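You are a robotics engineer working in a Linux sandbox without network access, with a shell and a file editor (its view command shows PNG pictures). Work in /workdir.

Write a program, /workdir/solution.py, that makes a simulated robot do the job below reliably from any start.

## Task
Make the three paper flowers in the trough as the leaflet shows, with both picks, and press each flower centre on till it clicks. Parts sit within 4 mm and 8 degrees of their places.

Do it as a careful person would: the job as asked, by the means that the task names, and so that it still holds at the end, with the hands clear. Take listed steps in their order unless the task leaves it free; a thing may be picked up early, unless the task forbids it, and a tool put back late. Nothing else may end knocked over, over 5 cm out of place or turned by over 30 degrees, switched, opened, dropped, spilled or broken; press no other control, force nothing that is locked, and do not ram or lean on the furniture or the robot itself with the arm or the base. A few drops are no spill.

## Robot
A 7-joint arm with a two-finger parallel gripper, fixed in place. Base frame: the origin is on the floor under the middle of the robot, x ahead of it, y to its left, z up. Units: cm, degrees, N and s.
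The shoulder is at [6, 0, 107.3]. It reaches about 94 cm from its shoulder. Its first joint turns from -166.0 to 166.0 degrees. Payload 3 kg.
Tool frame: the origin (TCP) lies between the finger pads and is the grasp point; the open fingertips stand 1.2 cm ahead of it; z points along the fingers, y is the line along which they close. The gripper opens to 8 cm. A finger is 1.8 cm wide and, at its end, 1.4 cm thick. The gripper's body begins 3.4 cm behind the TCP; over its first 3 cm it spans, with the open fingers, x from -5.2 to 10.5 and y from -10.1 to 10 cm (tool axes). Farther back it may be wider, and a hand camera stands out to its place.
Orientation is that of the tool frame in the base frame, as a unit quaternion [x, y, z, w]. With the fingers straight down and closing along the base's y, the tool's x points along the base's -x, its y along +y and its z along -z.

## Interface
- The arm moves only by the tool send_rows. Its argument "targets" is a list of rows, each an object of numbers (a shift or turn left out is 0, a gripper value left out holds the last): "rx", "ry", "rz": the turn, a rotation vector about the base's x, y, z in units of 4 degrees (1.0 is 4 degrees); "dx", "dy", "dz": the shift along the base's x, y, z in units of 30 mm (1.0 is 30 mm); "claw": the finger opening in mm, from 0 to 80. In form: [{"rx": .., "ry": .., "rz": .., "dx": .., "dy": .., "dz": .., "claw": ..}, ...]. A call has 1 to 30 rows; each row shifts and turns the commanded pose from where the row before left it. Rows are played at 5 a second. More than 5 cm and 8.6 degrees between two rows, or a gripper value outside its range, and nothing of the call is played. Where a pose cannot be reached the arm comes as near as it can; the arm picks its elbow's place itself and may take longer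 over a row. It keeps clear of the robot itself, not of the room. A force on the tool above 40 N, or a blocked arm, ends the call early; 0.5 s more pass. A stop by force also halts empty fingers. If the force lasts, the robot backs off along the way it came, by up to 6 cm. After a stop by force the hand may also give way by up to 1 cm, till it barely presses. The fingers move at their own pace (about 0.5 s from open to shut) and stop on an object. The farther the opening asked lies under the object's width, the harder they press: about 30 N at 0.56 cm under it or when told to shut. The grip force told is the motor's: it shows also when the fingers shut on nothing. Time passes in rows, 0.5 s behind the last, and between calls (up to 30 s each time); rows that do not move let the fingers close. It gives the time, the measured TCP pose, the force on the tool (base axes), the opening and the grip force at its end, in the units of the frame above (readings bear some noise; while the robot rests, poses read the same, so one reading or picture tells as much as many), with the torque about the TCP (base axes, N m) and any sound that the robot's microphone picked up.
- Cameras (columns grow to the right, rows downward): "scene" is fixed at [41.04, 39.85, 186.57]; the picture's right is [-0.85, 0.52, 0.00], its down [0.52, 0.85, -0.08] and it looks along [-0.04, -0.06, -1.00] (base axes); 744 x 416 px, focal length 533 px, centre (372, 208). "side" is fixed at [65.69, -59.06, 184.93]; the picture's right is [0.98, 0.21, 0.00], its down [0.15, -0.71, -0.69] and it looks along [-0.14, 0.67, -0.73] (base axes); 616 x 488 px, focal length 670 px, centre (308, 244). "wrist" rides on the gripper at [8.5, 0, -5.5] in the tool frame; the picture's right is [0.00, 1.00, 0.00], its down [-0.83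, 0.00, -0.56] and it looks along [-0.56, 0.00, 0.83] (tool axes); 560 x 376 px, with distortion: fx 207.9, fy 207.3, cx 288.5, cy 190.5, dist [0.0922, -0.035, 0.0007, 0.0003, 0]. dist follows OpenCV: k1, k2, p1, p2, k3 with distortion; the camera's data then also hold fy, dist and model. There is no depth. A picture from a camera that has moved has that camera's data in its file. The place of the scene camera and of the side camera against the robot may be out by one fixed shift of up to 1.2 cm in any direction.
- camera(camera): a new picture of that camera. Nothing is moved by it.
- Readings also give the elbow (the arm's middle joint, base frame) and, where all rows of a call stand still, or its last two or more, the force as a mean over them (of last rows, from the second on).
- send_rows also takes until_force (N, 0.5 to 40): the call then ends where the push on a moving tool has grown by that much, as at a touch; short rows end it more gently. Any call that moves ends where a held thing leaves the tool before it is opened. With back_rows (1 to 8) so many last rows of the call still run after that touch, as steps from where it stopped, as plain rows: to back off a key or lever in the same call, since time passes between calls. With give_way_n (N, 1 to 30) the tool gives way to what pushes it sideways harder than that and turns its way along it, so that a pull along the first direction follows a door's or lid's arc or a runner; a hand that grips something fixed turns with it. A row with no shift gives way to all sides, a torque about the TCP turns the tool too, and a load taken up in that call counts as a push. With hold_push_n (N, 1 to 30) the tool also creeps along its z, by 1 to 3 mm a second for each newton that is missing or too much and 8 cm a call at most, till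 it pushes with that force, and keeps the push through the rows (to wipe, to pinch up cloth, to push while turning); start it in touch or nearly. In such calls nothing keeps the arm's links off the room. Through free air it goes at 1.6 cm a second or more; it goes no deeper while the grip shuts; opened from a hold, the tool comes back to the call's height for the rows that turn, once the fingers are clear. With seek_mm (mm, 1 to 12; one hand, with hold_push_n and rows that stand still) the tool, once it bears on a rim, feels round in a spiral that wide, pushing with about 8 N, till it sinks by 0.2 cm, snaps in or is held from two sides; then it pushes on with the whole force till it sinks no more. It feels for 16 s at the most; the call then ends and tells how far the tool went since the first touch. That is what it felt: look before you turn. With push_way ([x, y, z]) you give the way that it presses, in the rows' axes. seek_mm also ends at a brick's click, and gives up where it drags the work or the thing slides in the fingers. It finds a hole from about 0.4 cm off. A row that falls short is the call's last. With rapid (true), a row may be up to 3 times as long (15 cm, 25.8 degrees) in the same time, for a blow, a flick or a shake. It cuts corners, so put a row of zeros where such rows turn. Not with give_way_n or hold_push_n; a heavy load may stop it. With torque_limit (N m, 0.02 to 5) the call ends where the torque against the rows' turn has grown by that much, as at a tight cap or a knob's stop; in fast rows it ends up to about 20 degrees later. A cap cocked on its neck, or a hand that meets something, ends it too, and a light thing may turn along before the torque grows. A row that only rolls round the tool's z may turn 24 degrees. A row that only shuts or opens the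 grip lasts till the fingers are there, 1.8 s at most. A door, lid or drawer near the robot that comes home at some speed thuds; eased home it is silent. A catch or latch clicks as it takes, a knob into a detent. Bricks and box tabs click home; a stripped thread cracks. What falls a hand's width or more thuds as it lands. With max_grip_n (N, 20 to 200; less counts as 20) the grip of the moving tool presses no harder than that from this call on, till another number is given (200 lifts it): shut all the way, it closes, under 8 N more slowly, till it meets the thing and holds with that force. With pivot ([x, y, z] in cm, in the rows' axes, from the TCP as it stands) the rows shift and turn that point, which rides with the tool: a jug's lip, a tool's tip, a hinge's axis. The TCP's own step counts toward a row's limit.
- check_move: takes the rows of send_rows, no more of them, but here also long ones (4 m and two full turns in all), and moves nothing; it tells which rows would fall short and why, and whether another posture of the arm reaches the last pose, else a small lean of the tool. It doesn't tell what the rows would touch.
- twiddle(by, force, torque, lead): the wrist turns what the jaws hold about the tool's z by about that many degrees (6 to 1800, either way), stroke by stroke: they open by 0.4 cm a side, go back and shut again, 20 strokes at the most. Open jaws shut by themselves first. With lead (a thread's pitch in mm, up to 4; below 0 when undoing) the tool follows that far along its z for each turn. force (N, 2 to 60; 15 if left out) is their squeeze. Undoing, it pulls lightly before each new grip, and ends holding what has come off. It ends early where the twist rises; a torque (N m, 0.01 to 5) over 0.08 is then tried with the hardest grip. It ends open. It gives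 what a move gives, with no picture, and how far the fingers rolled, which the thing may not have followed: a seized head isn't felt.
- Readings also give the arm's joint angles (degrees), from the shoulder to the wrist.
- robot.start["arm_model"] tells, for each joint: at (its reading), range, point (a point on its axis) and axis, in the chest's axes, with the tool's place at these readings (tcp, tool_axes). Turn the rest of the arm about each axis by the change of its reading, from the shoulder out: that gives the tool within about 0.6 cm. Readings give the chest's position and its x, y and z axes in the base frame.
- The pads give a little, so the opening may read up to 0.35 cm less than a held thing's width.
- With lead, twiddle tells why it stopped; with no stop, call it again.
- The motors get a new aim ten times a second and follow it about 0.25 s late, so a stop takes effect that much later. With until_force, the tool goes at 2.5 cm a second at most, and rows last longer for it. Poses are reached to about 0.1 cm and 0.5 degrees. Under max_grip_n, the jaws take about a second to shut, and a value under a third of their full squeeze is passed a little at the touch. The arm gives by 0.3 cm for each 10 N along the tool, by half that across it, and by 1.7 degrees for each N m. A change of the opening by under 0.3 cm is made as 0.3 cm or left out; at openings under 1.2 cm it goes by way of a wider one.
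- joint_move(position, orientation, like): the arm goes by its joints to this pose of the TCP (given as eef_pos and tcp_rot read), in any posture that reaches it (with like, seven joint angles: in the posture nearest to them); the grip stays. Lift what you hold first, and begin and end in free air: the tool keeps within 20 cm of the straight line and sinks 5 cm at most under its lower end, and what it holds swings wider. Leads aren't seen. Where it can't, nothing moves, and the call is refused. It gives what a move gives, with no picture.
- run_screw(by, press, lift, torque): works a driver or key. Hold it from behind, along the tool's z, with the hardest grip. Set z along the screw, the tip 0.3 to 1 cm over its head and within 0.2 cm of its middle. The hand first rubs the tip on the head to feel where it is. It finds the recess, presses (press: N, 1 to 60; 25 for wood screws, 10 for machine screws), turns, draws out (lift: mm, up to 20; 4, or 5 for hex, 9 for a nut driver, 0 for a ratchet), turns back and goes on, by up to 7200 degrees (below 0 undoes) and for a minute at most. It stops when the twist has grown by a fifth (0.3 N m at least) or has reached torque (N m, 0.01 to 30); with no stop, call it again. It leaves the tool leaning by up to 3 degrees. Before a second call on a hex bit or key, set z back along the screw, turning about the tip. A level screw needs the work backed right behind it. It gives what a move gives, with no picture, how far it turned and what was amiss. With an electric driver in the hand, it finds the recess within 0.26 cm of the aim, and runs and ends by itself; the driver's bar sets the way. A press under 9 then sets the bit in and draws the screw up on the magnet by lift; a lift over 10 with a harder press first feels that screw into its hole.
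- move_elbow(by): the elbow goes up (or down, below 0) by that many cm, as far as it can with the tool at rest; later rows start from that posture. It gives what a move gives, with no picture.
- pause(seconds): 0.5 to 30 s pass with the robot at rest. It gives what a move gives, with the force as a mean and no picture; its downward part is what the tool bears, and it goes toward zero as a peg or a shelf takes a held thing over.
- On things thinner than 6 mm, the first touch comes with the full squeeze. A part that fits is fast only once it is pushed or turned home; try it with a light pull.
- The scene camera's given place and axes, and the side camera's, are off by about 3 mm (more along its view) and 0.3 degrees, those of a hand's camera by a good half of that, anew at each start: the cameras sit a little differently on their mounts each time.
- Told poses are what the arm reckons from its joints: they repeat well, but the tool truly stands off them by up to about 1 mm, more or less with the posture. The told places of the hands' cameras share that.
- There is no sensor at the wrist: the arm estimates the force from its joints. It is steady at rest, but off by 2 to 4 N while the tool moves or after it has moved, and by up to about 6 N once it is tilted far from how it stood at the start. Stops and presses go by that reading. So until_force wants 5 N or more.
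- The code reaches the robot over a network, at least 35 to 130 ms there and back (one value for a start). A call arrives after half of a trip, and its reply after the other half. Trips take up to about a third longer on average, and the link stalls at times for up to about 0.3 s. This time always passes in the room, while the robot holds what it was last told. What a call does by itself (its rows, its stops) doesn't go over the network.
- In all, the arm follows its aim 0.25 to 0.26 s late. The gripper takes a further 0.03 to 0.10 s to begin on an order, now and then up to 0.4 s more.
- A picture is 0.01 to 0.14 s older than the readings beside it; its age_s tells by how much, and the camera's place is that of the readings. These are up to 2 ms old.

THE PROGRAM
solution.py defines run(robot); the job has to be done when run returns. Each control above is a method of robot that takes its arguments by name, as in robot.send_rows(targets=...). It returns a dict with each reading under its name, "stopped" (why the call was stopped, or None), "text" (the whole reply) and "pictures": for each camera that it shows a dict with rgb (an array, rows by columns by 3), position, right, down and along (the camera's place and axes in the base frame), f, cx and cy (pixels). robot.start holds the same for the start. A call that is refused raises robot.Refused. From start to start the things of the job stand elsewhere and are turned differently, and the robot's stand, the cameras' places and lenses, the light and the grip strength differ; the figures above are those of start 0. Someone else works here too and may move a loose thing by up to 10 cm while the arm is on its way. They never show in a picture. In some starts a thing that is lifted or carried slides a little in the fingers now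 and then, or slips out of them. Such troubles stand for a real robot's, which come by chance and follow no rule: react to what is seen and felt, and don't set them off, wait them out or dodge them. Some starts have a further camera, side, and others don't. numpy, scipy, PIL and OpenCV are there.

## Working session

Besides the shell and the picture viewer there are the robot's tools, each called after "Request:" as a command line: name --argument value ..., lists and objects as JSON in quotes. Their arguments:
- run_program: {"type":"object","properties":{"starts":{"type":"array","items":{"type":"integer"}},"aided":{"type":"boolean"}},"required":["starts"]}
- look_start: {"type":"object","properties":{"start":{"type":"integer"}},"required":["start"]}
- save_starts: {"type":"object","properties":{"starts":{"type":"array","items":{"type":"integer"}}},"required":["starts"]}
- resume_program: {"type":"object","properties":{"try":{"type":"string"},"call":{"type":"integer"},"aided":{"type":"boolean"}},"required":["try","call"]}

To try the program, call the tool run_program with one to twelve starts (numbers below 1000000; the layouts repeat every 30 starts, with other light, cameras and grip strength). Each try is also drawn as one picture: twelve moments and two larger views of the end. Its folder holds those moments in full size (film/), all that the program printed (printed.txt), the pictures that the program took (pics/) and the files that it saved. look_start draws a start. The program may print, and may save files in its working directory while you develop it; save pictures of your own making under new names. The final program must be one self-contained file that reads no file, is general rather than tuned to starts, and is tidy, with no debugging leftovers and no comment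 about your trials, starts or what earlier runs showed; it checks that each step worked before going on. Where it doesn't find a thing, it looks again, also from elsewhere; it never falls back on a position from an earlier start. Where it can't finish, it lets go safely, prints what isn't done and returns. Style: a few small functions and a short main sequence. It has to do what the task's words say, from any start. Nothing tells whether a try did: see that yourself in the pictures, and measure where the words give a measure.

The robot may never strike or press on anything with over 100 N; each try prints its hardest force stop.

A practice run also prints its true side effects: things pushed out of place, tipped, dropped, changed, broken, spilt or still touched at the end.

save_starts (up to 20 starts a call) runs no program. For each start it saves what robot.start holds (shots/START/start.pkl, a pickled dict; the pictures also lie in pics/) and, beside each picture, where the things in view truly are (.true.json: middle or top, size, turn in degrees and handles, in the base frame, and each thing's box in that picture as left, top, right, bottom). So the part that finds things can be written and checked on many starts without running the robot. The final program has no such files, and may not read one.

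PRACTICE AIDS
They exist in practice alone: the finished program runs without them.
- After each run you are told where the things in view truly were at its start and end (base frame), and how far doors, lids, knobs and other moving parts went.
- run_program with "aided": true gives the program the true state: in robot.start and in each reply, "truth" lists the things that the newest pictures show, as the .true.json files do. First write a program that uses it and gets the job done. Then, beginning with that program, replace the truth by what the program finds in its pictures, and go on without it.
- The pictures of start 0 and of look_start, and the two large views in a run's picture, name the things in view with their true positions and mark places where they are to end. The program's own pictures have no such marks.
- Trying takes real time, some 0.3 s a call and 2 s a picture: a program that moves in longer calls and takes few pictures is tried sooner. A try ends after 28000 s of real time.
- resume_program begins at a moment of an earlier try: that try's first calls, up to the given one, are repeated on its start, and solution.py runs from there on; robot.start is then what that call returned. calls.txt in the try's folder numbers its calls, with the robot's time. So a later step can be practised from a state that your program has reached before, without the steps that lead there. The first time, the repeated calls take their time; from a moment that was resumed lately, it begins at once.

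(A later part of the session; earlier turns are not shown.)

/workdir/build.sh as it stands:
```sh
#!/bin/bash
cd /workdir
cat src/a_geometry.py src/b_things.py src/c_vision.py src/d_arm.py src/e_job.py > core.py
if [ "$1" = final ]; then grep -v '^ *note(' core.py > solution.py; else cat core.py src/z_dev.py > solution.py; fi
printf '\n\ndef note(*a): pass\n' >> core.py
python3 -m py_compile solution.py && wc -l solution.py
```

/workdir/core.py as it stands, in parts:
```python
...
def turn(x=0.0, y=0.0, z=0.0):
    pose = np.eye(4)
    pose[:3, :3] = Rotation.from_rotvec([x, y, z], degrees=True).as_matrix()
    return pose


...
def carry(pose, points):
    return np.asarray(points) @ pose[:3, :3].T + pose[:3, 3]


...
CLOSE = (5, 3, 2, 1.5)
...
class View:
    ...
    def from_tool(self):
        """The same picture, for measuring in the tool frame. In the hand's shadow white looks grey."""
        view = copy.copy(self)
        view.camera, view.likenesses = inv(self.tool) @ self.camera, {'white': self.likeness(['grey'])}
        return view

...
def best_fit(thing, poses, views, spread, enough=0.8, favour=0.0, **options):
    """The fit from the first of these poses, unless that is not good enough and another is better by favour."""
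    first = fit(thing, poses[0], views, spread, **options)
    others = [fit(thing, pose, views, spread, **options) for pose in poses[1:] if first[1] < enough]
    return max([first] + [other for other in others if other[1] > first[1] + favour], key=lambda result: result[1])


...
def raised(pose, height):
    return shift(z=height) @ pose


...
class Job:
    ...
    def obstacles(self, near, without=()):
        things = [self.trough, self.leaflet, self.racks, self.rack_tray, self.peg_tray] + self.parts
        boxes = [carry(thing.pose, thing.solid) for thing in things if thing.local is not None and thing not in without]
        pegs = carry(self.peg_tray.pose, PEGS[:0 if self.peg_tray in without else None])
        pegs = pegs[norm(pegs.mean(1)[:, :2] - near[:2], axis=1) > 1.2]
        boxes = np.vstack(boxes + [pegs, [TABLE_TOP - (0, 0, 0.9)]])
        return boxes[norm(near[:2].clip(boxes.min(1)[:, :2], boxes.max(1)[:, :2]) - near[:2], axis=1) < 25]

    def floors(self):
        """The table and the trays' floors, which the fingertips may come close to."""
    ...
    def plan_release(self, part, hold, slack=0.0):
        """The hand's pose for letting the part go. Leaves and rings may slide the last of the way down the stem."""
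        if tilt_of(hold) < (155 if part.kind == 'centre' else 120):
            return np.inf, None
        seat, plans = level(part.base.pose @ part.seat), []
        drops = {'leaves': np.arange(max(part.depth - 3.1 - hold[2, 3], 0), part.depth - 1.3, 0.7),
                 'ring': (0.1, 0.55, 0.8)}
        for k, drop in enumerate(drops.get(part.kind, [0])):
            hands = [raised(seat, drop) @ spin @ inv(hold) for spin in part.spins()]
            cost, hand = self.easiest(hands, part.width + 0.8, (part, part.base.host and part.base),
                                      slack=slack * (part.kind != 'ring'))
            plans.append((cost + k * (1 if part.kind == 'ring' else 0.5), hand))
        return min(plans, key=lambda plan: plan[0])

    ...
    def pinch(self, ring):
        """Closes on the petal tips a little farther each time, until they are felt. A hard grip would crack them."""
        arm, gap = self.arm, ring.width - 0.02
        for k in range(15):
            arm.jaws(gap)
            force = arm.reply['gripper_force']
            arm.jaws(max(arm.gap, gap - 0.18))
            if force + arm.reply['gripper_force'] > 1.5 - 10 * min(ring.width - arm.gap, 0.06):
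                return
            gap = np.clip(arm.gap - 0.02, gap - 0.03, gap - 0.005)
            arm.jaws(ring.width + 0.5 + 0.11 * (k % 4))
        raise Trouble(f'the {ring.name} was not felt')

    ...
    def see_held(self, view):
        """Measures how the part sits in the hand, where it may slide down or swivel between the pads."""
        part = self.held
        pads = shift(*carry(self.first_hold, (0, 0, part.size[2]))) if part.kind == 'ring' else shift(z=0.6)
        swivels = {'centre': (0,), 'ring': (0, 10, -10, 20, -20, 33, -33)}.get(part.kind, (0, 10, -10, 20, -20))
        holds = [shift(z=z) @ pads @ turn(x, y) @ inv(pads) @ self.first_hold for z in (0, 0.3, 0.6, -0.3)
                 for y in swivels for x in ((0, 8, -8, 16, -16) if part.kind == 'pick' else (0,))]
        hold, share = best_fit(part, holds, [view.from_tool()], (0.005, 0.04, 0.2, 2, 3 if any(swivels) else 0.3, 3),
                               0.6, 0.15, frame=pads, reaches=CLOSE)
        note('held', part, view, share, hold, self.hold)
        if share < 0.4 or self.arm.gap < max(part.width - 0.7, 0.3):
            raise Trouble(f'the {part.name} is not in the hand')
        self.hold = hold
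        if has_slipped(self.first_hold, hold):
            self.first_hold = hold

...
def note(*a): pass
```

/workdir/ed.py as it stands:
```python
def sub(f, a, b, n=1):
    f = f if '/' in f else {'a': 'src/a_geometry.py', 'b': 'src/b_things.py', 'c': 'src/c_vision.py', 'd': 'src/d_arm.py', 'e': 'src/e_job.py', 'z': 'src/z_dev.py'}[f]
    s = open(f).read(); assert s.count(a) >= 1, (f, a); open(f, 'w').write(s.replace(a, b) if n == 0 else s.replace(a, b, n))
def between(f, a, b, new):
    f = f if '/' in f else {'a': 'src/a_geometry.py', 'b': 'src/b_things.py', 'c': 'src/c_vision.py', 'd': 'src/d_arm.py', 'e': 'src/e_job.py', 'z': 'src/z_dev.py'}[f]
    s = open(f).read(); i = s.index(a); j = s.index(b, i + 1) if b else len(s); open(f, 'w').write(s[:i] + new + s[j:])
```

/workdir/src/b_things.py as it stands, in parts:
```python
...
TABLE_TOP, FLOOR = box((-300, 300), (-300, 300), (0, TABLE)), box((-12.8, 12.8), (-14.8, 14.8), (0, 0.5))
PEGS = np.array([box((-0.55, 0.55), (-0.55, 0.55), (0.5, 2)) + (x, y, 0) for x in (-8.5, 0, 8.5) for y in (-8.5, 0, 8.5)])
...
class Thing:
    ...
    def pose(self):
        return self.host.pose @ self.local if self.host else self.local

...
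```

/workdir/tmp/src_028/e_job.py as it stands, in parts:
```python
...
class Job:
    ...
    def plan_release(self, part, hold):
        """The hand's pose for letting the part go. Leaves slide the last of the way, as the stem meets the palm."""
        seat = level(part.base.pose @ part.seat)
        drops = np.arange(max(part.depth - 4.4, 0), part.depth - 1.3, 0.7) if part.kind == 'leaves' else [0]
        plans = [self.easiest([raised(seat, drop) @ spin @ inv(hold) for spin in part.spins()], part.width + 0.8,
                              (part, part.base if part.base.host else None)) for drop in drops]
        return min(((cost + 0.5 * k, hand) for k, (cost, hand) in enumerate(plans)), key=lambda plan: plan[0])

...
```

```bash
cd /workdir && cat > tmp/p49.py <<'E'
from ed import *
sub('e', "> 1.5 - 10 * min(", "> 1.4 - 10 * min(")
between('e', "        pegs = carry(self.peg_tray.pose, PEGS[:0", "        return boxes[norm(near", '''        pegs = carry(self.peg_tray.pose, PEGS[:0 if self.peg_tray in without else None])
        for part in self.parts:
            if part in without and part.local is not None:
                pegs = pegs[norm(pegs.mean(1) - part.pose[:3, 3], axis=1) > 0.7]
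        boxes = np.vstack(boxes + [pegs, [TABLE_TOP - (0, 0, 0.9)]])
''')
sub('e', "cost + k * (1 if part.kind == 'ring' else 0.5)", "cost + 0.5 * k")
between('e', "        swivels = {'centre': (0,)", "        note('held'", '''        swivels = {'centre': (0,), 'ring': (0, 10, -10, 20, -20, 33, -33)}.get(part.kind, (0, 10, -10, 20, -20))
        rolls = (0, 8, -8, 16, -16) if part.kind == 'pick' else (0,)
        holds = [pads @ turn(x, y) @ inv(pads) @ self.first_hold for y in swivels for x in rolls]
        holds += [self.first_hold @ turn(z=spin) for spin in (12, -12, 24, -24) if part.kind == 'leaves']
        holds = [raised(hold, z) for z in (0, 0.3, 0.6, -0.3) for hold in holds]
        hold, share = best_fit(part, holds, [view.from_tool()], (0.005, 0.04, 0.2, 2, 3 if any(swivels) else 0.3, 3),
                               0.6, 0.15, frame=pads, reaches=CLOSE)
''')
E
PYTHONPATH=. python3 tmp/p49.py && ./build.sh
```

```text
1435 solution.py
```

Request:
run_program --starts '[132,133,134,135,136,137,138,139,140,141,142,143]'

```text
start 132: the program ran to its end; ended at 938 s after 598 calls; force stops 0; side effects: flowers leaf is still touched; picture: runs/049_start132/film.png
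truly, at the start (base frame, cm): flower trough middle [43.8, 37.1, 77.4], turned 129.0 degrees; short stem middle [72.9, 25.1, 79.9], turned -46.0 degrees; leaf pair middle [24.3, 52.0, 76.7], turned -57.0 degrees; large petal ring middle [31.4, 70.1, 76.9], turned -47.0 degrees; small petal ring middle [30.6, 57.7, 76.8], turned -47.0 degrees; long stem middle [77.4, 20.5, 81.4], turned -46.0 degrees; leaf pair middle [18.5, 58.2, 76.7], turned -42.0 degrees; large petal ring middle [25.7, 76.3, 76.9], turned -47.0 degrees; small petal ring middle [24.8, 64.0, 76.8], turned -47.0 degrees; medium stem middle [68.3, 29.8, 80.6], turned -46.0 degrees; leaf pair middle [12.8, 64.5, 76.7], turned -27.0 degrees; large petal ring middle [37.2, 63.8, 76.9], turned -47.0 degrees; small petal ring middle [19.1, 70.2, 76.8], turned -47.0 degrees; heart pick middle [68.9, 16.3, 78.3], turned -46.0 degrees; butterfly pick middle [63.6, 21.7, 78.3], turned -46.0 degrees; flower centre middle [72.4, 11.7, 76.3], turned -135.0 degrees
truly, at the end (base frame, cm): flower trough middle [43.8, 37.1, 77.4], turned 129.0 degrees; short stem middle [48.0, 30.8, 81.5], turned 9.0 degrees; leaf pair middle [48.1, 30.8, 81.5], turned -31.0 degrees; large petal ring middle [31.4, 70.1, 76.9], turned -47.0 degrees; small petal ring middle [30.6, 57.7, 76.8], turned -47.0 degrees; long stem middle [43.3, 36.7, 83.0], turned -18.0 degrees; leaf pair middle [76.4, 26.7, 117.7], turned 153.0 degrees; large petal ring middle [25.7, 76.3, 76.9], turned -47.0 degrees; small petal ring middle [24.8, 64.0, 76.8], turned -47.0 degrees; medium stem middle [38.6, 42.5, 82.2], turned -6.0 degrees; leaf pair middle [12.8, 64.5, 76.7], turned -27.0 degrees; large petal ring middle [37.2, 63.8, 76.9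], turned -47.0 degrees; small petal ring middle [19.1, 70.2, 76.8], turned -47.0 degrees; heart pick middle [47.7, 35.4, 79.9], turned -51.0 degrees; butterfly pick middle [43.0, 41.2, 79.9], turned -51.0 degrees; flower centre middle [72.4, 11.7, 76.3], turned -135.0 degrees
Trying again: the green leaves is not in its place
Trying again: the green leaves was not found
Trying again: the green leaves was not found
Trying again: a pose is out of reach
Trying again: the green leaves was not found
Trying again: the green leaves was not found
Trying again: a pose is out of reach
Trying again: a pose is out of reach
Trying again: a pose is out of reach
Not done (the green leaves could not be set): green leaves, green leaves, pink ring, yellow ring, blue ring, white ring, orange ring, purple ring, yellow centre, brown centre, cream centre
calls 598 pics 224 cpu 33 done 6

start 133: the program ran to its end; ended at 1069 s after 832 calls; force stops 0; side effects: none; picture: runs/049_start133/film.png
truly, at the start (base frame, cm): flower trough middle [48.9, 39.6, 77.4], turned 8.0 degrees; short stem middle [77.9, 24.0, 79.9], turned -50.0 degrees; leaf pair middle [31.0, 46.6, 76.7], turned -50.0 degrees; large petal ring middle [35.7, 65.5, 76.9], turned -40.0 degrees; small petal ring middle [36.5, 53.2, 76.8], turned -40.0 degrees; long stem middle [82.1, 19.0, 81.4], turned -50.0 degrees; leaf pair middle [24.5, 52.1, 76.7], turned -35.0 degrees; large petal ring middle [29.2, 70.9, 76.9], turned -40.0 degrees; small petal ring middle [29.9, 58.6, 76.8], turned -40.0 degrees; medium stem middle [73.8, 29.0, 80.6], turned -50.0 degrees; leaf pair middle [18.0, 57.5, 76.7], turned -20.0 degrees; large petal ring middle [42.3, 60.0, 76.9], turned -40.0 degrees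; small petal ring middle [23.5, 64.0, 76.8], turned -40.0 degrees; heart pick middle [73.2, 15.5, 78.3], turned -50.0 degrees; butterfly pick middle [68.4, 21.3, 78.3], turned -50.0 degrees; flower centre middle [72.0, 0.8, 76.3], turned 175.0 degrees
truly, at the end (base frame, cm): flower trough middle [48.9, 39.6, 77.4], turned 8.0 degrees; short stem middle [41.4, 39.1, 81.5], turned 38.0 degrees; leaf pair middle [41.4, 39.1, 81.5], turned -152.0 degrees; large petal ring middle [41.4, 39.1, 83.9], turned 9.0 degrees; small petal ring middle [41.4, 39.1, 84.7], turned -172.0 degrees; long stem middle [48.8, 40.2, 83.0], turned 8.0 degrees; leaf pair middle [48.8, 40.2, 81.5], turned -151.0 degrees; large petal ring middle [48.8, 40.2, 86.9], turned -98.0 degrees; small petal ring middle [48.8, 40.2, 87.7], turned -36.0 degrees; medium stem middle [56.3, 41.3, 82.2], turned -51.0 degrees; leaf pair middle [56.3, 41.3, 81.5], turned -152.0 degrees; large petal ring middle [56.2, 41.3, 85.4], turned -135.0 degrees; small petal ring middle [56.4, 41.3, 86.2], turned -63.0 degrees; heart pick middle [45.5, 37.1, 79.9], turned 8.0 degrees; butterfly pick middle [53.0, 38.2, 79.9], turned 8.0 degrees; flower centre middle [41.4, 39.1, 85.9], turned -90.0 degrees
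Trying again: the teal pick did not go in
Trying again: the teal pick did not go in
Trying again: the yellow centre is not in the hand
Trying again: the yellow centre is not in the hand
calls 832 pics 209 cpu 54 done 17

start 134: the program ran to its end; ended at 1096 s after 1107 calls; force stops 0; side effects: none; picture: runs/049_start134/film.png
truly, at the start (base frame, cm): flower trough middle [51.9, 45.1, 77.4], turned 144.0 degrees; short stem middle [77.6, 30.5, 79.9], turned -39.0 degrees; leaf pair middle [27.7, 53.0, 76.7], turned -63.0 degrees; large petal ring middle [36.4, 70.4, 76.9], turned -53.0 degrees; small petal ring middle [34.4, 58.2, 76.8], turned -53.0 degrees; long stem middle [82.7, 26.4, 81.4], turned -39.0 degrees; leaf pair middle [22.5, 59.8, 76.7], turned -48.0 degrees; large petal ring middle [31.3, 77.1, 76.9], turned -53.0 degrees; small petal ring middle [29.3, 64.9, 76.8], turned -53.0 degrees; medium stem middle [72.6, 34.6, 80.6], turned -39.0 degrees; leaf pair middle [17.4, 66.5, 76.7], turned -33.0 degrees; large petal ring middle [41.7, 63.6, 76.9], turned -53.0 degrees; small petal ring middle [24.2, 71.7, 76.8], turned -53.0 degrees; heart pick middle [74.7, 21.3, 78.3], turned -39.0 degrees; butterfly pick middle [68.9, 26.0, 78.3], turned -39.0 degrees; flower centre middle [79.3, 14.8, 76.3], turned 143.0 degrees
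truly, at the end (base frame, cm): flower trough middle [51.9, 45.1, 77.4], turned 144.0 degrees; short stem middle [57.6, 40.2, 81.5], turned 23.0 degrees; leaf pair middle [57.6, 40.2, 81.5], turned -17.0 degrees; large petal ring middle [57.6, 40.2, 83.9], turned -36.0 degrees; small petal ring middle [57.6, 40.2, 84.7], turned -34.0 degrees; long stem middle [51.6, 44.6, 83.0], turned 21.0 degrees; leaf pair middle [51.6, 44.6, 81.5], turned -17.0 degrees; large petal ring middle [51.6, 44.6, 86.9], turned -72.0 degrees; small petal ring middle [51.6, 44.6, 87.7], turned -81.0 degrees; medium stem middle [45.6, 49.1, 82.2], turned -5.0 degrees; leaf pair middle [45.6, 49.1, 81.5], turned 164.0 degrees; large petal ring middle [45.6, 49.1, 85.4], turned -2.0 degrees; small petal ring middle [45.6, 49.1, 86.2], turned -72.0 degrees; heart pick middle [56.2, 44.5, 79.9], turned -36.0 degrees; butterfly pick middle [50.1, 49.0, 79.9], turned -36.0 degrees; flower centre middle [57.6, 40.2, 85.9], turned -174.0 degrees
calls 1107 pics 205 cpu 68 done 17

start 135: the program ran to its end; ended at 911 s after 745 calls; force stops 0; side effects: none; picture: runs/049_start135/film.png
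truly, at the start (base frame, cm): flower trough middle [53.4, 32.9, 77.4], turned 163.0 degrees; short stem middle [80.7, 19.2, 79.9], turned -45.0 degrees; leaf pair middle [34.7, 42.9, 76.7], turned -55.0 degrees; large petal ring middle [40.9, 61.3, 76.9], turned -45.0 degrees; small petal ring middle [40.6, 49.0, 76.8], turned -45.0 degrees; long stem middle [85.3, 14.6, 81.4], turned -45.0 degrees; leaf pair middle [28.6, 48.9, 76.7], turned -40.0 degrees; large petal ring middle [34.8, 67.3, 76.9], turned -45.0 degrees; small petal ring middle [34.6, 54.9, 76.8], turned -45.0 degrees; medium stem middle [76.1, 23.8, 80.6], turned -45.0 degrees; leaf pair middle [22.5, 54.8, 76.7], turned -25.0 degrees; large petal ring middle [47.0, 55.3, 76.9], turned -45.0 degrees; small petal ring middle [28.6, 60.8, 76.8], turned -45.0 degrees; heart pick middle [76.8, 10.3, 78.3], turned -45.0 degrees; butterfly pick middle [71.5, 15.6, 78.3], turned -45.0 degrees; flower centre middle [67.5, 0.1, 76.3], turned 3.0 degrees
truly, at the end (base frame, cm): flower trough middle [53.4, 32.9, 77.4], turned 163.0 degrees; short stem middle [60.4, 30.2, 81.5], turned -92.0 degrees; leaf pair middle [53.2, 32.3, 81.5], turned -177.0 degrees; large petal ring middle [60.4, 30.2, 83.9], turned -137.0 degrees; small petal ring middle [60.4, 30.2, 84.7], turned 163.0 degrees; long stem middle [53.2, 32.3, 83.0], turned -1.0 degrees; leaf pair middle [60.4, 30.2, 81.5], turned 2.0 degrees; large petal ring middle [53.2, 32.4, 86.9], turned -89.0 degrees; small petal ring middle [53.3, 32.4, 87.7], turned -62.0 degrees; medium stem middle [46.1, 34.5, 82.2], turned -1.0 degrees; leaf pair middle [46.0, 34.4, 81.5], turned -177.0 degrees; large petal ring middle [46.1, 34.4, 85.4], turned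 -53.0 degrees; small petal ring middle [46.1, 34.4, 86.2], turned -53.0 degrees; heart pick middle [57.6, 33.7, 79.9], turned -17.0 degrees; butterfly pick middle [50.3, 35.9, 79.9], turned -17.0 degrees; flower centre middle [60.4, 30.2, 85.9], turned 31.0 degrees
calls 745 pics 185 cpu 41 done 17

start 136: the program ran to its end; ended at 983 s after 776 calls; force stops 0; side effects: none; picture: runs/049_start136/film.png
truly, at the start (base frame, cm): flower trough middle [38.4, 32.1, 77.4], turned -50.0 degrees; short stem middle [69.7, 21.6, 79.9], turned -42.0 degrees; leaf pair middle [20.4, 47.3, 76.7], turned -58.0 degrees; large petal ring middle [27.7, 65.3, 76.9], turned -48.0 degrees; small petal ring middle [26.7, 53.0, 76.8], turned -48.0 degrees; long stem middle [74.6, 17.2, 81.4], turned -42.0 degrees; leaf pair middle [14.7, 53.6, 76.7], turned -43.0 degrees; large petal ring middle [22.0, 71.6, 76.9], turned -48.0 degrees; small petal ring middle [21.0, 59.3, 76.8], turned -48.0 degrees; medium stem middle [64.9, 25.9, 80.6], turned -42.0 degrees; leaf pair middle [9.0, 59.9, 76.7], turned -28.0 degrees; large petal ring middle [33.5, 59.0, 76.9], turned -48.0 degrees; small petal ring middle [15.4, 65.5, 76.8], turned -48.0 degrees; heart pick middle [66.3, 12.5, 78.3], turned -42.0 degrees; butterfly pick middle [60.7, 17.6, 78.3], turned -42.0 degrees; flower centre middle [75.3, 20.2, 76.3], turned 112.0 degrees
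truly, at the end (base frame, cm): flower trough middle [38.4, 32.1, 77.4], turned -50.0 degrees; short stem middle [34.0, 38.3, 81.5], turned -3.0 degrees; leaf pair middle [34.0, 38.3, 81.5], turned 150.0 degrees; large petal ring middle [34.0, 38.3, 83.9], turned -50.0 degrees; small petal ring middle [34.0, 38.3, 84.7], turned -50.0 degrees; long stem middle [38.8, 32.5, 83.0], turned -11.0 degrees; leaf pair middle [38.8, 32.5, 81.5], turned -29.0 degrees; large petal ring middle [38.8, 32.6, 86.9], turned -121.0 degrees; small petal ring middle [38.8, 32.5, 87.7], turned -95.0 degrees; medium stem middle [43.6, 26.8, 82.2], turned -35.0 degrees; leaf pair middle [43.6, 26.8, 81.5], turned -27.0 degrees; large petal ring middle [43.7, 26.7, 85.4], turned -50.0 degrees; small petal ring middle [43.6, 26.7, 86.2], turned -122.0 degrees; heart pick middle [34.4, 33.7, 79.9], turned -50.0 degrees; butterfly pick middle [39.2, 28.0, 79.9], turned -51.0 degrees; flower centre middle [34.0, 38.3, 85.9], turned 165.0 degrees
Trying again: the orange ring did not go on
calls 776 pics 178 cpu 41 done 17

start 137: the program ran to its end; ended at 902 s after 811 calls; force stops 0; side effects: none; picture: runs/049_start137/film.png
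truly, at the start (base frame, cm): flower trough middle [49.1, 50.6, 77.4], turned -126.0 degrees; short stem middle [77.0, 32.3, 79.9], turned -42.0 degrees; leaf pair middle [28.9, 53.3, 76.7], turned -58.0 degrees; large petal ring middle [36.1, 71.3, 76.9], turned -48.0 degrees; small petal ring middle [35.2, 59.0, 76.8], turned -48.0 degrees; long stem middle [81.9, 27.9, 81.4], turned -42.0 degrees; leaf pair middle [23.2, 59.5, 76.7], turned -43.0 degrees; large petal ring middle [30.4, 77.6, 76.9], turned -48.0 degrees; small petal ring middle [29.5, 65.3, 76.8], turned -48.0 degrees; medium stem middle [72.1, 36.6, 80.6], turned -42.0 degrees; leaf pair middle [17.5, 65.8, 76.7], turned -28.0 degrees; large petal ring middle [41.9, 65.0, 76.9], turned -48.0 degrees; small petal ring middle [23.8, 71.5, 76.8], turned -48.0 degrees; heart pick middle [73.6, 23.2, 78.3], turned -42.0 degrees; butterfly pick middle [68.0, 28.2, 78.3], turned -42.0 degrees; flower centre middle [61.1, 20.5, 76.3], turned -137.0 degrees
truly, at the end (base frame, cm): flower trough middle [49.1, 50.6, 77.4], turned -126.0 degrees; short stem middle [54.0, 56.3, 81.5], turned -22.0 degrees; leaf pair middle [54.0, 56.3, 81.5], turned -106.0 degrees; large petal ring middle [54.0, 56.3, 83.9], turned -126.0 degrees; small petal ring middle [54.1, 56.3, 84.7], turned -66.0 degrees; long stem middle [49.6, 50.2, 83.0], turned 11.0 degrees; leaf pair middle [49.6, 50.2, 81.5], turned -106.0 degrees; large petal ring middle [49.7, 50.2, 86.9], turned -54.0 degrees; small petal ring middle [49.7, 50.2, 87.7], turned -35.0 degrees; medium stem middle [45.2, 44.1, 82.2], turned -36.0 degrees; leaf pair middle [45.2, 44.1, 81.5], turned -106.0 degrees; large petal ring middle [45.2, 44.1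, 85.4], turned -126.0 degrees; small petal ring middle [45.2, 44.1, 86.2], turned -53.0 degrees; heart pick middle [49.7, 54.8, 79.9], turned 54.0 degrees; butterfly pick middle [45.3, 48.7, 79.9], turned 54.0 degrees; flower centre middle [54.0, 56.3, 85.9], turned -114.0 degrees
calls 811 pics 188 cpu 40 done 17

start 138: the program ran to its end; ended at 957 s after 849 calls; force stops 0; side effects: none; picture: runs/049_start138/film.png
truly, at the start (base frame, cm): flower trough middle [46.7, 42.1, 77.4], turned -124.0 degrees; short stem middle [77.9, 30.3, 79.9], turned -43.0 degrees; leaf pair middle [26.8, 59.4, 76.7], turned -55.0 degrees; large petal ring middle [33.1, 77.8, 76.9], turned -45.0 degrees; small petal ring middle [32.8, 65.4, 76.8], turned -45.0 degrees; long stem middle [82.7, 25.9, 81.4], turned -43.0 degrees; leaf pair middle [20.8, 65.4, 76.7], turned -40.0 degrees; large petal ring middle [27.1, 83.8, 76.9], turned -45.0 degrees; small petal ring middle [26.8, 71.4, 76.8], turned -45.0 degrees; medium stem middle [73.2, 34.8, 80.6], turned -43.0 degrees; leaf pair middle [14.7, 71.4, 76.7], turned -25.0 degrees; large petal ring middle [39.2, 71.7, 76.9], turned -45.0 degrees; small petal ring middle [20.8, 77.4, 76.8], turned -45.0 degrees; heart pick middle [74.3, 21.4, 78.3], turned -43.0 degrees; butterfly pick middle [68.9, 26.5, 78.3], turned -43.0 degrees; flower centre middle [63.9, 11.9, 76.3], turned 104.0 degrees
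truly, at the end (base frame, cm): flower trough middle [46.7, 42.1, 77.4], turned -124.0 degrees; short stem middle [51.4, 48.0, 81.5], turned -19.0 degrees; leaf pair middle [51.4, 48.0, 81.5], turned -103.0 degrees; large petal ring middle [51.4, 48.0, 83.9], turned -5.0 degrees; small petal ring middle [51.4, 48.1, 84.7], turned -64.0 degrees; long stem middle [47.3, 41.8, 83.0], turned 33.0 degrees; leaf pair middle [47.2, 41.8, 81.5], turned -103.0 degrees; large petal ring middle [47.3, 41.8, 86.9], turned -51.0 degrees; small petal ring middle [47.3, 41.8, 87.7], turned -79.0 degrees; medium stem middle [43.1, 35.6, 82.2], turned -33.0 degrees; leaf pair middle [43.0, 35.6, 81.5], turned -103.0 degrees; large petal ring middle [43.0, 35.5, 85.4], turned -123.0 degrees; small petal ring middle [43.1, 35.6, 86.2], turned -51.0 degrees; heart pick middle [47.2, 46.4, 79.9], turned 56.0 degrees; butterfly pick middle [43.0, 40.1, 79.9], turned 56.0 degrees; flower centre middle [51.4, 48.0, 85.9], turned 141.0 degrees
calls 849 pics 191 cpu 40 done 17

start 139: the program ran to its end; ended at 255 s after 200 calls; force stops 0; side effects: none; picture: runs/049_start139/film.png
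truly, at the start (base frame, cm): flower trough middle [58.3, 39.9, 77.4], turned -81.0 degrees; short stem middle [83.9, 22.6, 79.9], turned -53.0 degrees; leaf pair middle [36.6, 47.2, 76.7], turned -53.0 degrees; large petal ring middle [42.4, 65.8, 76.9], turned -43.0 degrees; small petal ring middle [42.4, 53.4, 76.8], turned -43.0 degrees; long stem middle [87.8, 17.4, 81.4], turned -53.0 degrees; leaf pair middle [30.4, 53.0, 76.7], turned -38.0 degrees; large petal ring middle [36.2, 71.6, 76.9], turned -43.0 degrees; small petal ring middle [36.2, 59.2, 76.8], turned -43.0 degrees; medium stem middle [79.9, 27.7, 80.6], turned -53.0 degrees; leaf pair middle [24.2, 58.9, 76.7], turned -23.0 degrees; large petal ring middle [48.7, 59.9, 76.9], turned -43.0 degrees; small petal ring middle [30.1, 65.0, 76.8], turned -43.0 degrees; heart pick middle [78.8, 14.3, 78.3], turned -53.0 degrees; butterfly pick middle [74.3, 20.3, 78.3], turned -53.0 degrees; flower centre middle [90.3, 9.4, 76.3], turned -115.0 degrees
truly, at the end (base frame, cm): flower trough middle [58.3, 39.9, 77.4], turned -81.0 degrees; short stem middle [83.9, 22.6, 79.9], turned -53.0 degrees; leaf pair middle [36.6, 47.2, 76.7], turned -53.0 degrees; large petal ring middle [42.4, 65.8, 76.9], turned -43.0 degrees; small petal ring middle [42.4, 53.4, 76.8], turned -43.0 degrees; long stem middle [87.8, 17.4, 81.4], turned -53.0 degrees; leaf pair middle [30.4, 53.0, 76.7], turned -38.0 degrees; large petal ring middle [36.2, 71.6, 76.9], turned -43.0 degrees; small petal ring middle [36.2, 59.2, 76.8], turned -43.0 degrees; medium stem middle [79.9, 27.7, 80.6], turned -53.0 degrees; leaf pair middle [24.2, 58.9, 76.7], turned -23.0 degrees; large petal ring middle [48.7, 59.9, 76.9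], turned -43.0 degrees; small petal ring middle [30.1, 65.0, 76.8], turned -43.0 degrees; heart pick middle [55.8, 43.3, 79.9], turned -81.0 degrees; butterfly pick middle [76.0, 21.6, 76.7], turned -53.0 degrees; flower centre middle [90.3, 9.4, 76.3], turned -115.0 degrees
Trying again: the teal pick did not go in
Trying again: the teal pick did not go in
Trying again: the teal pick did not go in
Trying again: the teal pick did not go in
Trying again: the teal pick did not go in
Trying again: the teal pick did not go in
Trying again: the teal pick did not go in
Trying again: the teal pick did not go in
Trying again: the teal pick did not go in
Not done (the teal pick could not be set): teal pick, dark green stem, light brown stem, light green stem, green leaves, green leaves, green leaves, pink ring, yellow ring, blue ring, white ring, orange ring, purple ring, yellow centre, brown centre, cream centre
calls 200 pics 56 cpu 7 done 1

start 140: the program ran to its end; ended at 923 s after 851 calls; force stops 0; side effects: none; picture: runs/049_start140/film.png
truly, at the start (base frame, cm): flower trough middle [50.7, 39.9, 77.4], turned 55.0 degrees; short stem middle [80.7, 19.1, 79.9], turned -45.0 degrees; leaf pair middle [31.4, 44.3, 76.7], turned -56.0 degrees; large petal ring middle [38.0, 62.6, 76.9], turned -46.0 degrees; small petal ring middle [37.5, 50.3, 76.8], turned -46.0 degrees; long stem middle [85.3, 14.5, 81.4], turned -45.0 degrees; leaf pair middle [25.5, 50.4, 76.7], turned -41.0 degrees; large petal ring middle [32.0, 68.7, 76.9], turned -46.0 degrees; small petal ring middle [31.6, 56.3, 76.8], turned -46.0 degrees; medium stem middle [76.1, 23.7, 80.6], turned -45.0 degrees; leaf pair middle [19.5, 56.5, 76.7], turned -26.0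 degrees; large petal ring middle [44.0, 56.5, 76.9], turned -46.0 degrees; small petal ring middle [25.7, 62.4, 76.8], turned -46.0 degrees; heart pick middle [76.8, 10.3, 78.3], turned -45.0 degrees; butterfly pick middle [71.5, 15.6, 78.3], turned -45.0 degrees; flower centre middle [85.3, 4.9, 76.3], turned -157.0 degrees
truly, at the end (base frame, cm): flower trough middle [50.7, 39.9, 77.4], turned 55.0 degrees; short stem middle [45.9, 34.1, 81.5], turned -51.0 degrees; leaf pair middle [45.9, 34.1, 81.5], turned -106.0 degrees; large petal ring middle [45.9, 34.1, 83.9], turned -65.0 degrees; small petal ring middle [45.9, 34.1, 84.7], turned -65.0 degrees; long stem middle [50.2, 40.2, 83.0], turned -2.0 degrees; leaf pair middle [50.2, 40.2, 81.5], turned -104.0 degrees; large petal ring middle [50.2, 40.2, 86.9], turned -90.0 degrees; small petal ring middle [50.2, 40.3, 87.7], turned -36.0 degrees; medium stem middle [54.5, 46.3, 82.2], turned -24.0 degrees; leaf pair middle [54.5, 46.3, 81.5], turned -105.0 degrees; large petal ring middle [54.5, 46.3, 85.4], turned -85.0 degrees; small petal ring middle [54.5, 46.3, 86.2], turned -87.0 degrees; heart pick middle [50.2, 35.6, 79.9], turned 55.0 degrees; butterfly pick middle [54.4, 41.8, 79.9], turned 54.0 degrees; flower centre middle [45.9, 34.1, 85.9], turned -24.0 degrees
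calls 851 pics 182 cpu 45 done 17

start 141: the program ran to its end; ended at 1182 s after 970 calls; force stops 0; side effects: none; picture: runs/049_start141/film.png
truly, at the start (base frame, cm): flower trough middle [49.0, 37.5, 77.4], turned -126.0 degrees; short stem middle [76.2, 16.6, 79.9], turned -44.0 degrees; leaf pair middle [30.1, 40.6, 76.7], turned -55.0 degrees; large petal ring middle [36.6, 58.9, 76.9], turned -45.0 degrees; small petal ring middle [36.2, 46.6, 76.8], turned -45.0 degrees; long stem middle [80.8, 12.0, 81.4], turned -44.0 degrees; leaf pair middle [24.2, 46.6, 76.7], turned -40.0 degrees; large petal ring middle [30.6, 65.0, 76.9], turned -45.0 degrees; small petal ring middle [30.2, 52.6, 76.8], turned -45.0 degrees; medium stem middle [71.5, 21.1, 80.6], turned -44.0 degrees; leaf pair middle [18.2, 52.6, 76.7], turned -25.0 degrees; large petal ring middle [42.6, 52.8, 76.9], turned -45.0 degrees; small petal ring middle [24.2, 58.6, 76.8], turned -45.0 degrees; heart pick middle [72.4, 7.7, 78.3], turned -44.0 degrees; butterfly pick middle [67.0, 12.9, 78.3], turned -44.0 degrees; flower centre middle [81.9, 27.8, 75.8], turned 164.0 degrees
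truly, at the end (base frame, cm): flower trough middle [49.0, 37.5, 77.4], turned -126.0 degrees; short stem middle [53.8, 43.2, 81.5], turned -10.0 degrees; leaf pair middle [53.8, 43.2, 81.5], turned -104.0 degrees; large petal ring middle [53.9, 43.2, 83.9], turned -127.0 degrees; small petal ring middle [53.9, 43.3, 84.7], turned -69.0 degrees; long stem middle [49.5, 37.2, 83.0], turned -9.0 degrees; leaf pair middle [49.5, 37.2, 81.5], turned -105.0 degrees; large petal ring middle [49.5, 37.2, 86.9], turned -89.0 degrees; small petal ring middle [49.5, 37.2, 87.7], turned -36.0 degrees; medium stem middle [45.1, 31.1, 82.2], turned -30.0 degrees; leaf pair middle [45.1, 31.1, 81.5], turned -106.0 degrees; large petal ring middle [45.1, 31.0, 85.4], turned -125.0 degrees; small petal ring middle [45.1, 31.1, 86.2], turned -53.0 degrees; heart pick middle [49.5, 41.7, 79.9], turned 55.0 degrees; butterfly pick middle [45.2, 35.6, 79.9], turned 55.0 degrees; flower centre middle [53.8, 43.2, 85.9], turned -66.0 degrees
Trying again: a pose is out of reach
calls 970 pics 220 cpu 61 done 17

start 142: the program ran to its end; ended at 1035 s after 796 calls; force stops 0; side effects: none; picture: runs/049_start142/film.png
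truly, at the start (base frame, cm): flower trough middle [47.6, 36.0, 77.4], turned 57.0 degrees; short stem middle [67.0, 26.5, 79.9], turned -42.0 degrees; leaf pair middle [18.8, 49.5, 76.7], turned -57.0 degrees; large petal ring middle [25.8, 67.7, 76.9], turned -47.0 degrees; small petal ring middle [25.1, 55.3, 76.8], turned -47.0 degrees; long stem middle [71.8, 22.2, 81.4], turned -42.0 degrees; leaf pair middle [13.0, 55.7, 76.7], turned -42.0 degrees; large petal ring middle [20.0, 73.9, 76.9], turned -47.0 degrees; small petal ring middle [19.3, 61.5, 76.8], turned -47.0 degrees; medium stem middle [62.1, 30.9, 80.6], turned -42.0 degrees; leaf pair middle [7.2, 61.9, 76.7], turned -27.0 degrees; large petal ring middle [31.7, 61.4, 76.9], turned -47.0 degrees; small petal ring middle [13.5, 67.7, 76.8], turned -47.0 degrees; heart pick middle [63.5, 17.5, 78.3], turned -42.0 degrees; butterfly pick middle [58.0, 22.5, 78.3], turned -42.0 degrees; flower centre middle [67.2, 12.2, 76.3], turned -132.0 degrees
truly, at the end (base frame, cm): flower trough middle [47.6, 36.0, 77.4], turned 57.0 degrees; short stem middle [43.1, 30.0, 81.5], turned -48.0 degrees; leaf pair middle [43.1, 30.0, 81.5], turned -102.0 degrees; large petal ring middle [43.1, 30.0, 83.9], turned -62.0 degrees; small petal ring middle [43.1, 30.1, 84.7], turned -62.0 degrees; long stem middle [47.1, 36.3, 83.0], turned -16.0 degrees; leaf pair middle [47.2, 36.3, 81.5], turned -104.0 degrees; large petal ring middle [47.1, 36.4, 86.9], turned -121.0 degrees; small petal ring middle [47.2, 36.3, 87.7], turned -77.0 degrees; medium stem middle [51.1, 42.7, 82.2], turned -11.0 degrees; leaf pair middle [51.2, 42.6, 81.5], turned -102.0 degrees; large petal ring middle [51.2, 42.6, 85.4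], turned -86.0 degrees; small petal ring middle [51.2, 42.6, 86.2], turned -85.0 degrees; heart pick middle [47.3, 31.7, 79.9], turned 57.0 degrees; butterfly pick middle [51.3, 38.1, 79.9], turned 57.0 degrees; flower centre middle [43.1, 30.0, 85.9], turned -145.0 degrees
Trying again: the green leaves is not in the hand
calls 796 pics 201 cpu 55 done 17

start 143: the program ran to its end; ended at 917 s after 732 calls; force stops 0; side effects: none; picture: runs/049_start143/film.png
truly, at the start (base frame, cm): flower trough middle [55.7, 35.9, 77.4], turned 149.0 degrees; short stem middle [82.4, 19.9, 79.9], turned -43.0 degrees; leaf pair middle [30.8, 45.4, 76.7], turned -52.0 degrees; large petal ring middle [36.2, 64.1, 76.9], turned -42.0 degrees; small petal ring middle [36.5, 51.7, 76.8], turned -42.0 degrees; long stem middle [87.2, 15.6, 81.4], turned -43.0 degrees; leaf pair middle [24.5, 51.1, 76.7], turned -37.0 degrees; large petal ring middle [29.9, 69.8, 76.9], turned -42.0 degrees; small petal ring middle [30.2, 57.4, 76.8], turned -42.0 degrees; medium stem middle [77.7, 24.3, 80.6], turned -43.0 degrees; leaf pair middle [18.2, 56.7, 76.7], turned -22.0 degrees; large petal ring middle [42.6, 58.3, 76.9], turned -42.0 degrees; small petal ring middle [23.9, 63.0, 76.8], turned -42.0 degrees; heart pick middle [78.9, 10.9, 78.3], turned -43.0 degrees; butterfly pick middle [73.4, 16.0, 78.3], turned -43.0 degrees; flower centre middle [74.1, 9.0, 76.3], turned 23.0 degrees
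truly, at the end (base frame, cm): flower trough middle [55.7, 35.9, 77.4], turned 149.0 degrees; short stem middle [61.8, 31.5, 81.5], turned -51.0 degrees; leaf pair middle [61.9, 31.5, 81.5], turned -11.0 degrees; large petal ring middle [61.8, 31.5, 83.9], turned -152.0 degrees; small petal ring middle [61.8, 31.5, 84.7], turned -32.0 degrees; long stem middle [55.4, 35.4, 83.0], turned 0.0 degrees; leaf pair middle [55.4, 35.4, 81.5], turned 168.0 degrees; large petal ring middle [55.4, 35.4, 86.9], turned -66.0 degrees; small petal ring middle [55.4, 35.4, 87.7], turned -75.0 degrees; medium stem middle [48.9, 39.2, 82.2], turned -14.0 degrees; leaf pair middle [49.0, 39.2, 81.5], turned 169.0 degrees; large petal ring middle [49.0, 39.2, 85.4], turned 4.0 degrees; small petal ring middle [49.0, 39.2, 86.2], turned -66.0 degrees; heart pick middle [59.9, 35.7, 79.9], turned -30.0 degrees; butterfly pick middle [53.5, 39.5, 79.9], turned -31.0 degrees; flower centre middle [61.8, 31.5, 85.9], turned 38.0 degrees
calls 732 pics 184 cpu 42 done 17
```

```bash
cd /workdir && awk '/PLAN teal/{f=1} f' runs/049_start139/log.txt | head -60 | cut -c1-210; ls runs/049_start139 | head -50
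```

```text
#40 PLAN teal pick 0.43 heading 37 lean 0
    #41 t53 n6 [69.92 25.8  91.73] h37 e[-0.03 -0.    0.03] F[0.0, 0.1, 0.0] gap 3.84 0.0
    #42 t54 n3 [70.01 25.82 85.01] h37 e[0.06 0.02 0.07] F[1.0, -1.4, 1.9] gap 3.52 0.0
 p13 close teal pick 0.94 [74.18 20.37 75.44] yaw 127.7 tilt 0.4 
    #44 t56 n3 [74.24 20.16 84.93] h37 e[ 0.05 -0.07 -0.01] F[1.0, -0.7, -0.5] gap 3.52 0.0
    #45 t57 n1 [74.21 20.22 84.96] h37 e[ 0.02 -0.01  0.02] F[1.2, -0.5, -0.4] gap 3.52 0.1
 p14 close teal pick 0.94 [74.24 20.33 75.43] yaw 127.3 tilt 0.3 
    #47 t58 n1 [74.3  20.41 83.04] h37 e[0.03 0.07 0.04] F[-0.7, -1.6, 1.3] gap 3.52 0.1
    #48 t59 n3 [74.27 20.35 81.05] h37 e[-0.    0.01  0.05] F[1.3, -1.7, 1.6] gap 3.52 0.0
    #49 t62 n9 [74.3  20.33 81.06] h37 e[ 0.03 -0.01  0.06] F[0.0, 0.2, -0.3] gap 3.52 0.0
    #50 t63 n1 [74.3  20.33 81.07] h37 e[ 0.03 -0.01  0.07] F[0.0, 0.2, -0.3] gap 2.69 18.4
 p15 rest teal pick 0.99 [0.18 0.08 5.57] change [0.16 0.08 0.  ] 
    #52 t65 n5 [74.31 20.36 84.8 ] h37 e[0.04 0.02 0.1 ] F[-0.1, -2.1, -0.5] gap 2.69 18.3
    #53 t66 n4 [65.69 28.14 84.76] h24 e[0.03 0.03 0.06] F[1.0, -2.0, -0.2] gap 2.69 18.1
    #54 t67 n4 [65.71 28.1  96.1 ] h23 e[ 0.05 -0.01  0.03] F[0.0, -1.7, 0.1] gap 2.69 18.1
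    #55 t69 n3 [58.05 29.93 96.19] h10 e[ 0.01 -0.04  0.03] F[1.2, -1.5, -0.4] gap 2.69 18.4
 p16 held teal pick 0.98 [0.1  0.09 5.58] change [-0.08  0.01  0.01] [-0.15 -0.9  -0.07] 
 p16 base trough 0.89 [58.29 39.83 75.01] yaw -81.5 tilt 0.1 
    #57 t70 n2 [57.11 35.92 96.03] h9 e[ 0.06  0.05 -0.05] F[1.2, -1.5, -0.3] gap 2.69 18.5
    #58 t71 n4 [57.07 35.81 86.11] h9 e[ 0.02 -0.06 -0.08] F[-0.3, -0.2, 1.1] gap 2.69 18.5
    #59 t74 n9 [57.04 35.92 86.24] h9 e[-0.01  0.05  0.05] F[0.5, -1.7, -0.4] gap 2.69 17.7
 p17 held teal pick 0.99 [0.11 0.09 5.58] change [ 0.  0. -0.] [-0.01  0.06 -0.05] 
 p17 base trough 0.92 [58.3  39.85 75.  ] yaw -81.3 tilt 0.1 
miss [-0.01 -0.04 -0.1 ] [ 0.04 -0.06  0.04]
    #61 t76 n9 [57.06 35.83 86.11] h9 e[ 0.02 -0.    0.02] F[0.7, -1.3, 0.6] gap 2.69 18.4
 p18 held teal pick 0.99 [0.11 0.09 5.58] change [ 0.  0. -0.] [ 0.01  0.03 -0.02] 
 p18 base trough 0.90 [58.29 39.86 75.  ] yaw -81.4 tilt 0.2 
miss [-0.04  0.03  0.03] [ 0.06 -0.11  0.01]
    #63 t79 n9 [56.98 35.89 86.16] h9 e[-0.02  0.03  0.04] F[0.0, -2.3, -0.8] gap 2.69 18.2
 p19 held teal pick 0.99 [0.11 0.09 5.58] change [ 0.  0. -0.] [-0.01  0.05  0.05] 
 p19 base trough 0.92 [58.3  39.86 75.  ] yaw -81.4 tilt 0.1 
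miss [ 0.04 -0.01 -0.01] [ 0.06 -0.16  0.05]
    #65 t82 n9 [57.04 35.9  86.15] h9 e[0.   0.05 0.04] F[-0.7, -2.5, 0.0] gap 2.69 18.4
 p20 held teal pick 0.99 [0.11 0.09 5.58] change [-0. -0.  0.] [ 0.   -0.05 -0.08] 
 p20 base trough 0.93 [58.3  39.86 74.99] yaw -81.3 tilt 0.1 
miss [-0.02 -0.02 -0.01] [ 0.05 -0.11 -0.03]
    #67 t84 n9 [57.04 35.91 83.72] h9 e[0. 0. 0.] F[2.2, -1.8, 0.1] gap 2.69 19.0 stopped in row 7: the force on the tool changed by as much as was asked; the commanded pose now lies on the ro
    #68 t85 n3 [57.03 35.75 86.15] h9 e[ 0.01 -0.08  0.05] F[-0.1, -1.3, -1.5] gap 2.69 18.2
TROUBLE the teal pick did not go in
 p21 held teal pick 0.99 [0.13 0.12 5.59] change [0.03 0.03 0.01] [-0.32  0.3  -0.15] 
    #70 t87 n6 [57.   35.8  94.57] h9 e[-0.02 -0.03  0.07] F[1.0, -1.5, -1.0] gap 2.69 17.9
    #71 t88 n1 [56.96 35.82 96.07] h9 e[-0.06 -0.01 -0.02] F[0.3, -0.1, -1.7] gap 2.69 18.9
    #72 t89 n2 [58.   29.89 96.3 ] h9 e[-0.02 -0.09  0.07] F[1.0, -0.7, -0.8] gap 2.69 18.1
 p22 held teal pick 0.97 [0.12 0.12 5.59] change [-0.02 -0.    0.  ] [ 0.02 -0.18  0.19] 
 p22 base trough 0.89 [58.23 39.83 74.99] yaw -81.3 tilt 0.0 
    #74 t90 n2 [56.97 35.82 96.18] h9 e[-0.03 -0.04  0.09] F[1.3, -1.0, 0.7] gap 2.69 18.1
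    #75 t92 n4 [56.97 35.8  86.25] h9 e[-0.03 -0.06  0.07] F[0.3, -1.2, 0.5] gap 2.69 18.9
    #76 t94 n9 [56.98 35.82 86.25] h9 e[-0.02 -0.04  0.07] F[1.0, -1.1, -0.5] gap 2.69 18.3
 p23 held teal pick 0.98 [0.13 0.12 5.59] change [ 0.01  0.   -0.  ] [-0.02  0.17 -0.04] 
 p23 base trough 0.89 [58.27 39.84 75.02] yaw -81.1 tilt 0.2 
miss [-0.01  0.03 -0.1 ] [0.08 0.29 0.19]
    #78 t97 n9 [57.11 35.88 86.09] h9 e[ 0.   -0.03  0.01] F[1.0, -0.6, 0.3] gap 2.69 17.7
    #79 t99 n9 [57.07 35.9  83.9 ] h9 e[0. 0. 0.] F[0.1, -1.8, 0.3] gap 2.69 18.2 stopped in row 7: the force on the tool changed by as much as was asked; the commanded pose now lies on the ro
    #80 t100 n3 [57.18 35.84 86.21] h9 e[ 0.07 -0.07  0.13] F[1.1, -0.7, -1.4] gap 2.69 18.4
TROUBLE the teal pick did not go in
 p24 held teal pick 0.97 [0.27 0.1  5.59] change [ 0.14 -0.02  0.  ] [0.17 1.64 0.15] 
    #82 t102 n6 [57.12 35.83 94.54] h9 e[ 0.01 -0.08  0.04] F[-0.5, -1.6, 0.5] gap 2.69 18.4
    #83 t103 n1 [57.13 35.83 96.18] h9 e[ 0.02 -0.08  0.09] F[-1.0, 0.4, -2.1] gap 2.69 18.6
    #84 t104 n3 [58.12 29.89 96.33] h10 e[ 0.08 -0.06  0.11] F[-0.1, -0.8, 0.2] gap 2.69 18.9
 p25 held teal pick 0.97 [0.29 0.1  5.59] change [ 0.01 -0.    0.  ] [-0.    0.15  0.08] 
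calls.txt
d002_table.jpg
d003_leaflet.jpg
d004_trough.jpg
d006_close_red_pick.jpg
d007_close_red_pick.jpg
d009_held.jpg
d009_place.jpg
d010_held.jpg
d010_place.jpg
d011_check_red_pick.jpg
d011_place.jpg
d013_close_teal_pick.jpg
d014_close_teal_pick.jpg
d016_held.jpg
d016_place.jpg
d017_held.jpg
d017_place.jpg
d018_held.jpg
d018_place.jpg
d019_held.jpg
d019_place.jpg
d020_held.jpg
d020_place.jpg
d021_held.jpg
d022_held.jpg
d022_place.jpg
d023_held.jpg
d023_place.jpg
d024_held.jpg
d025_held.jpg
d025_place.jpg
d026_held.jpg
d026_place.jpg
d027_held.jpg
d027_place.jpg
d028_held.jpg
d028_place.jpg
d029_held.jpg
d029_place.jpg
d030_held.jpg
d031_held.jpg
d031_place.jpg
d032_held.jpg
d032_place.jpg
d033_held.jpg
d033_place.jpg
d034_held.jpg
d035_held.jpg
d035_place.jpg
```

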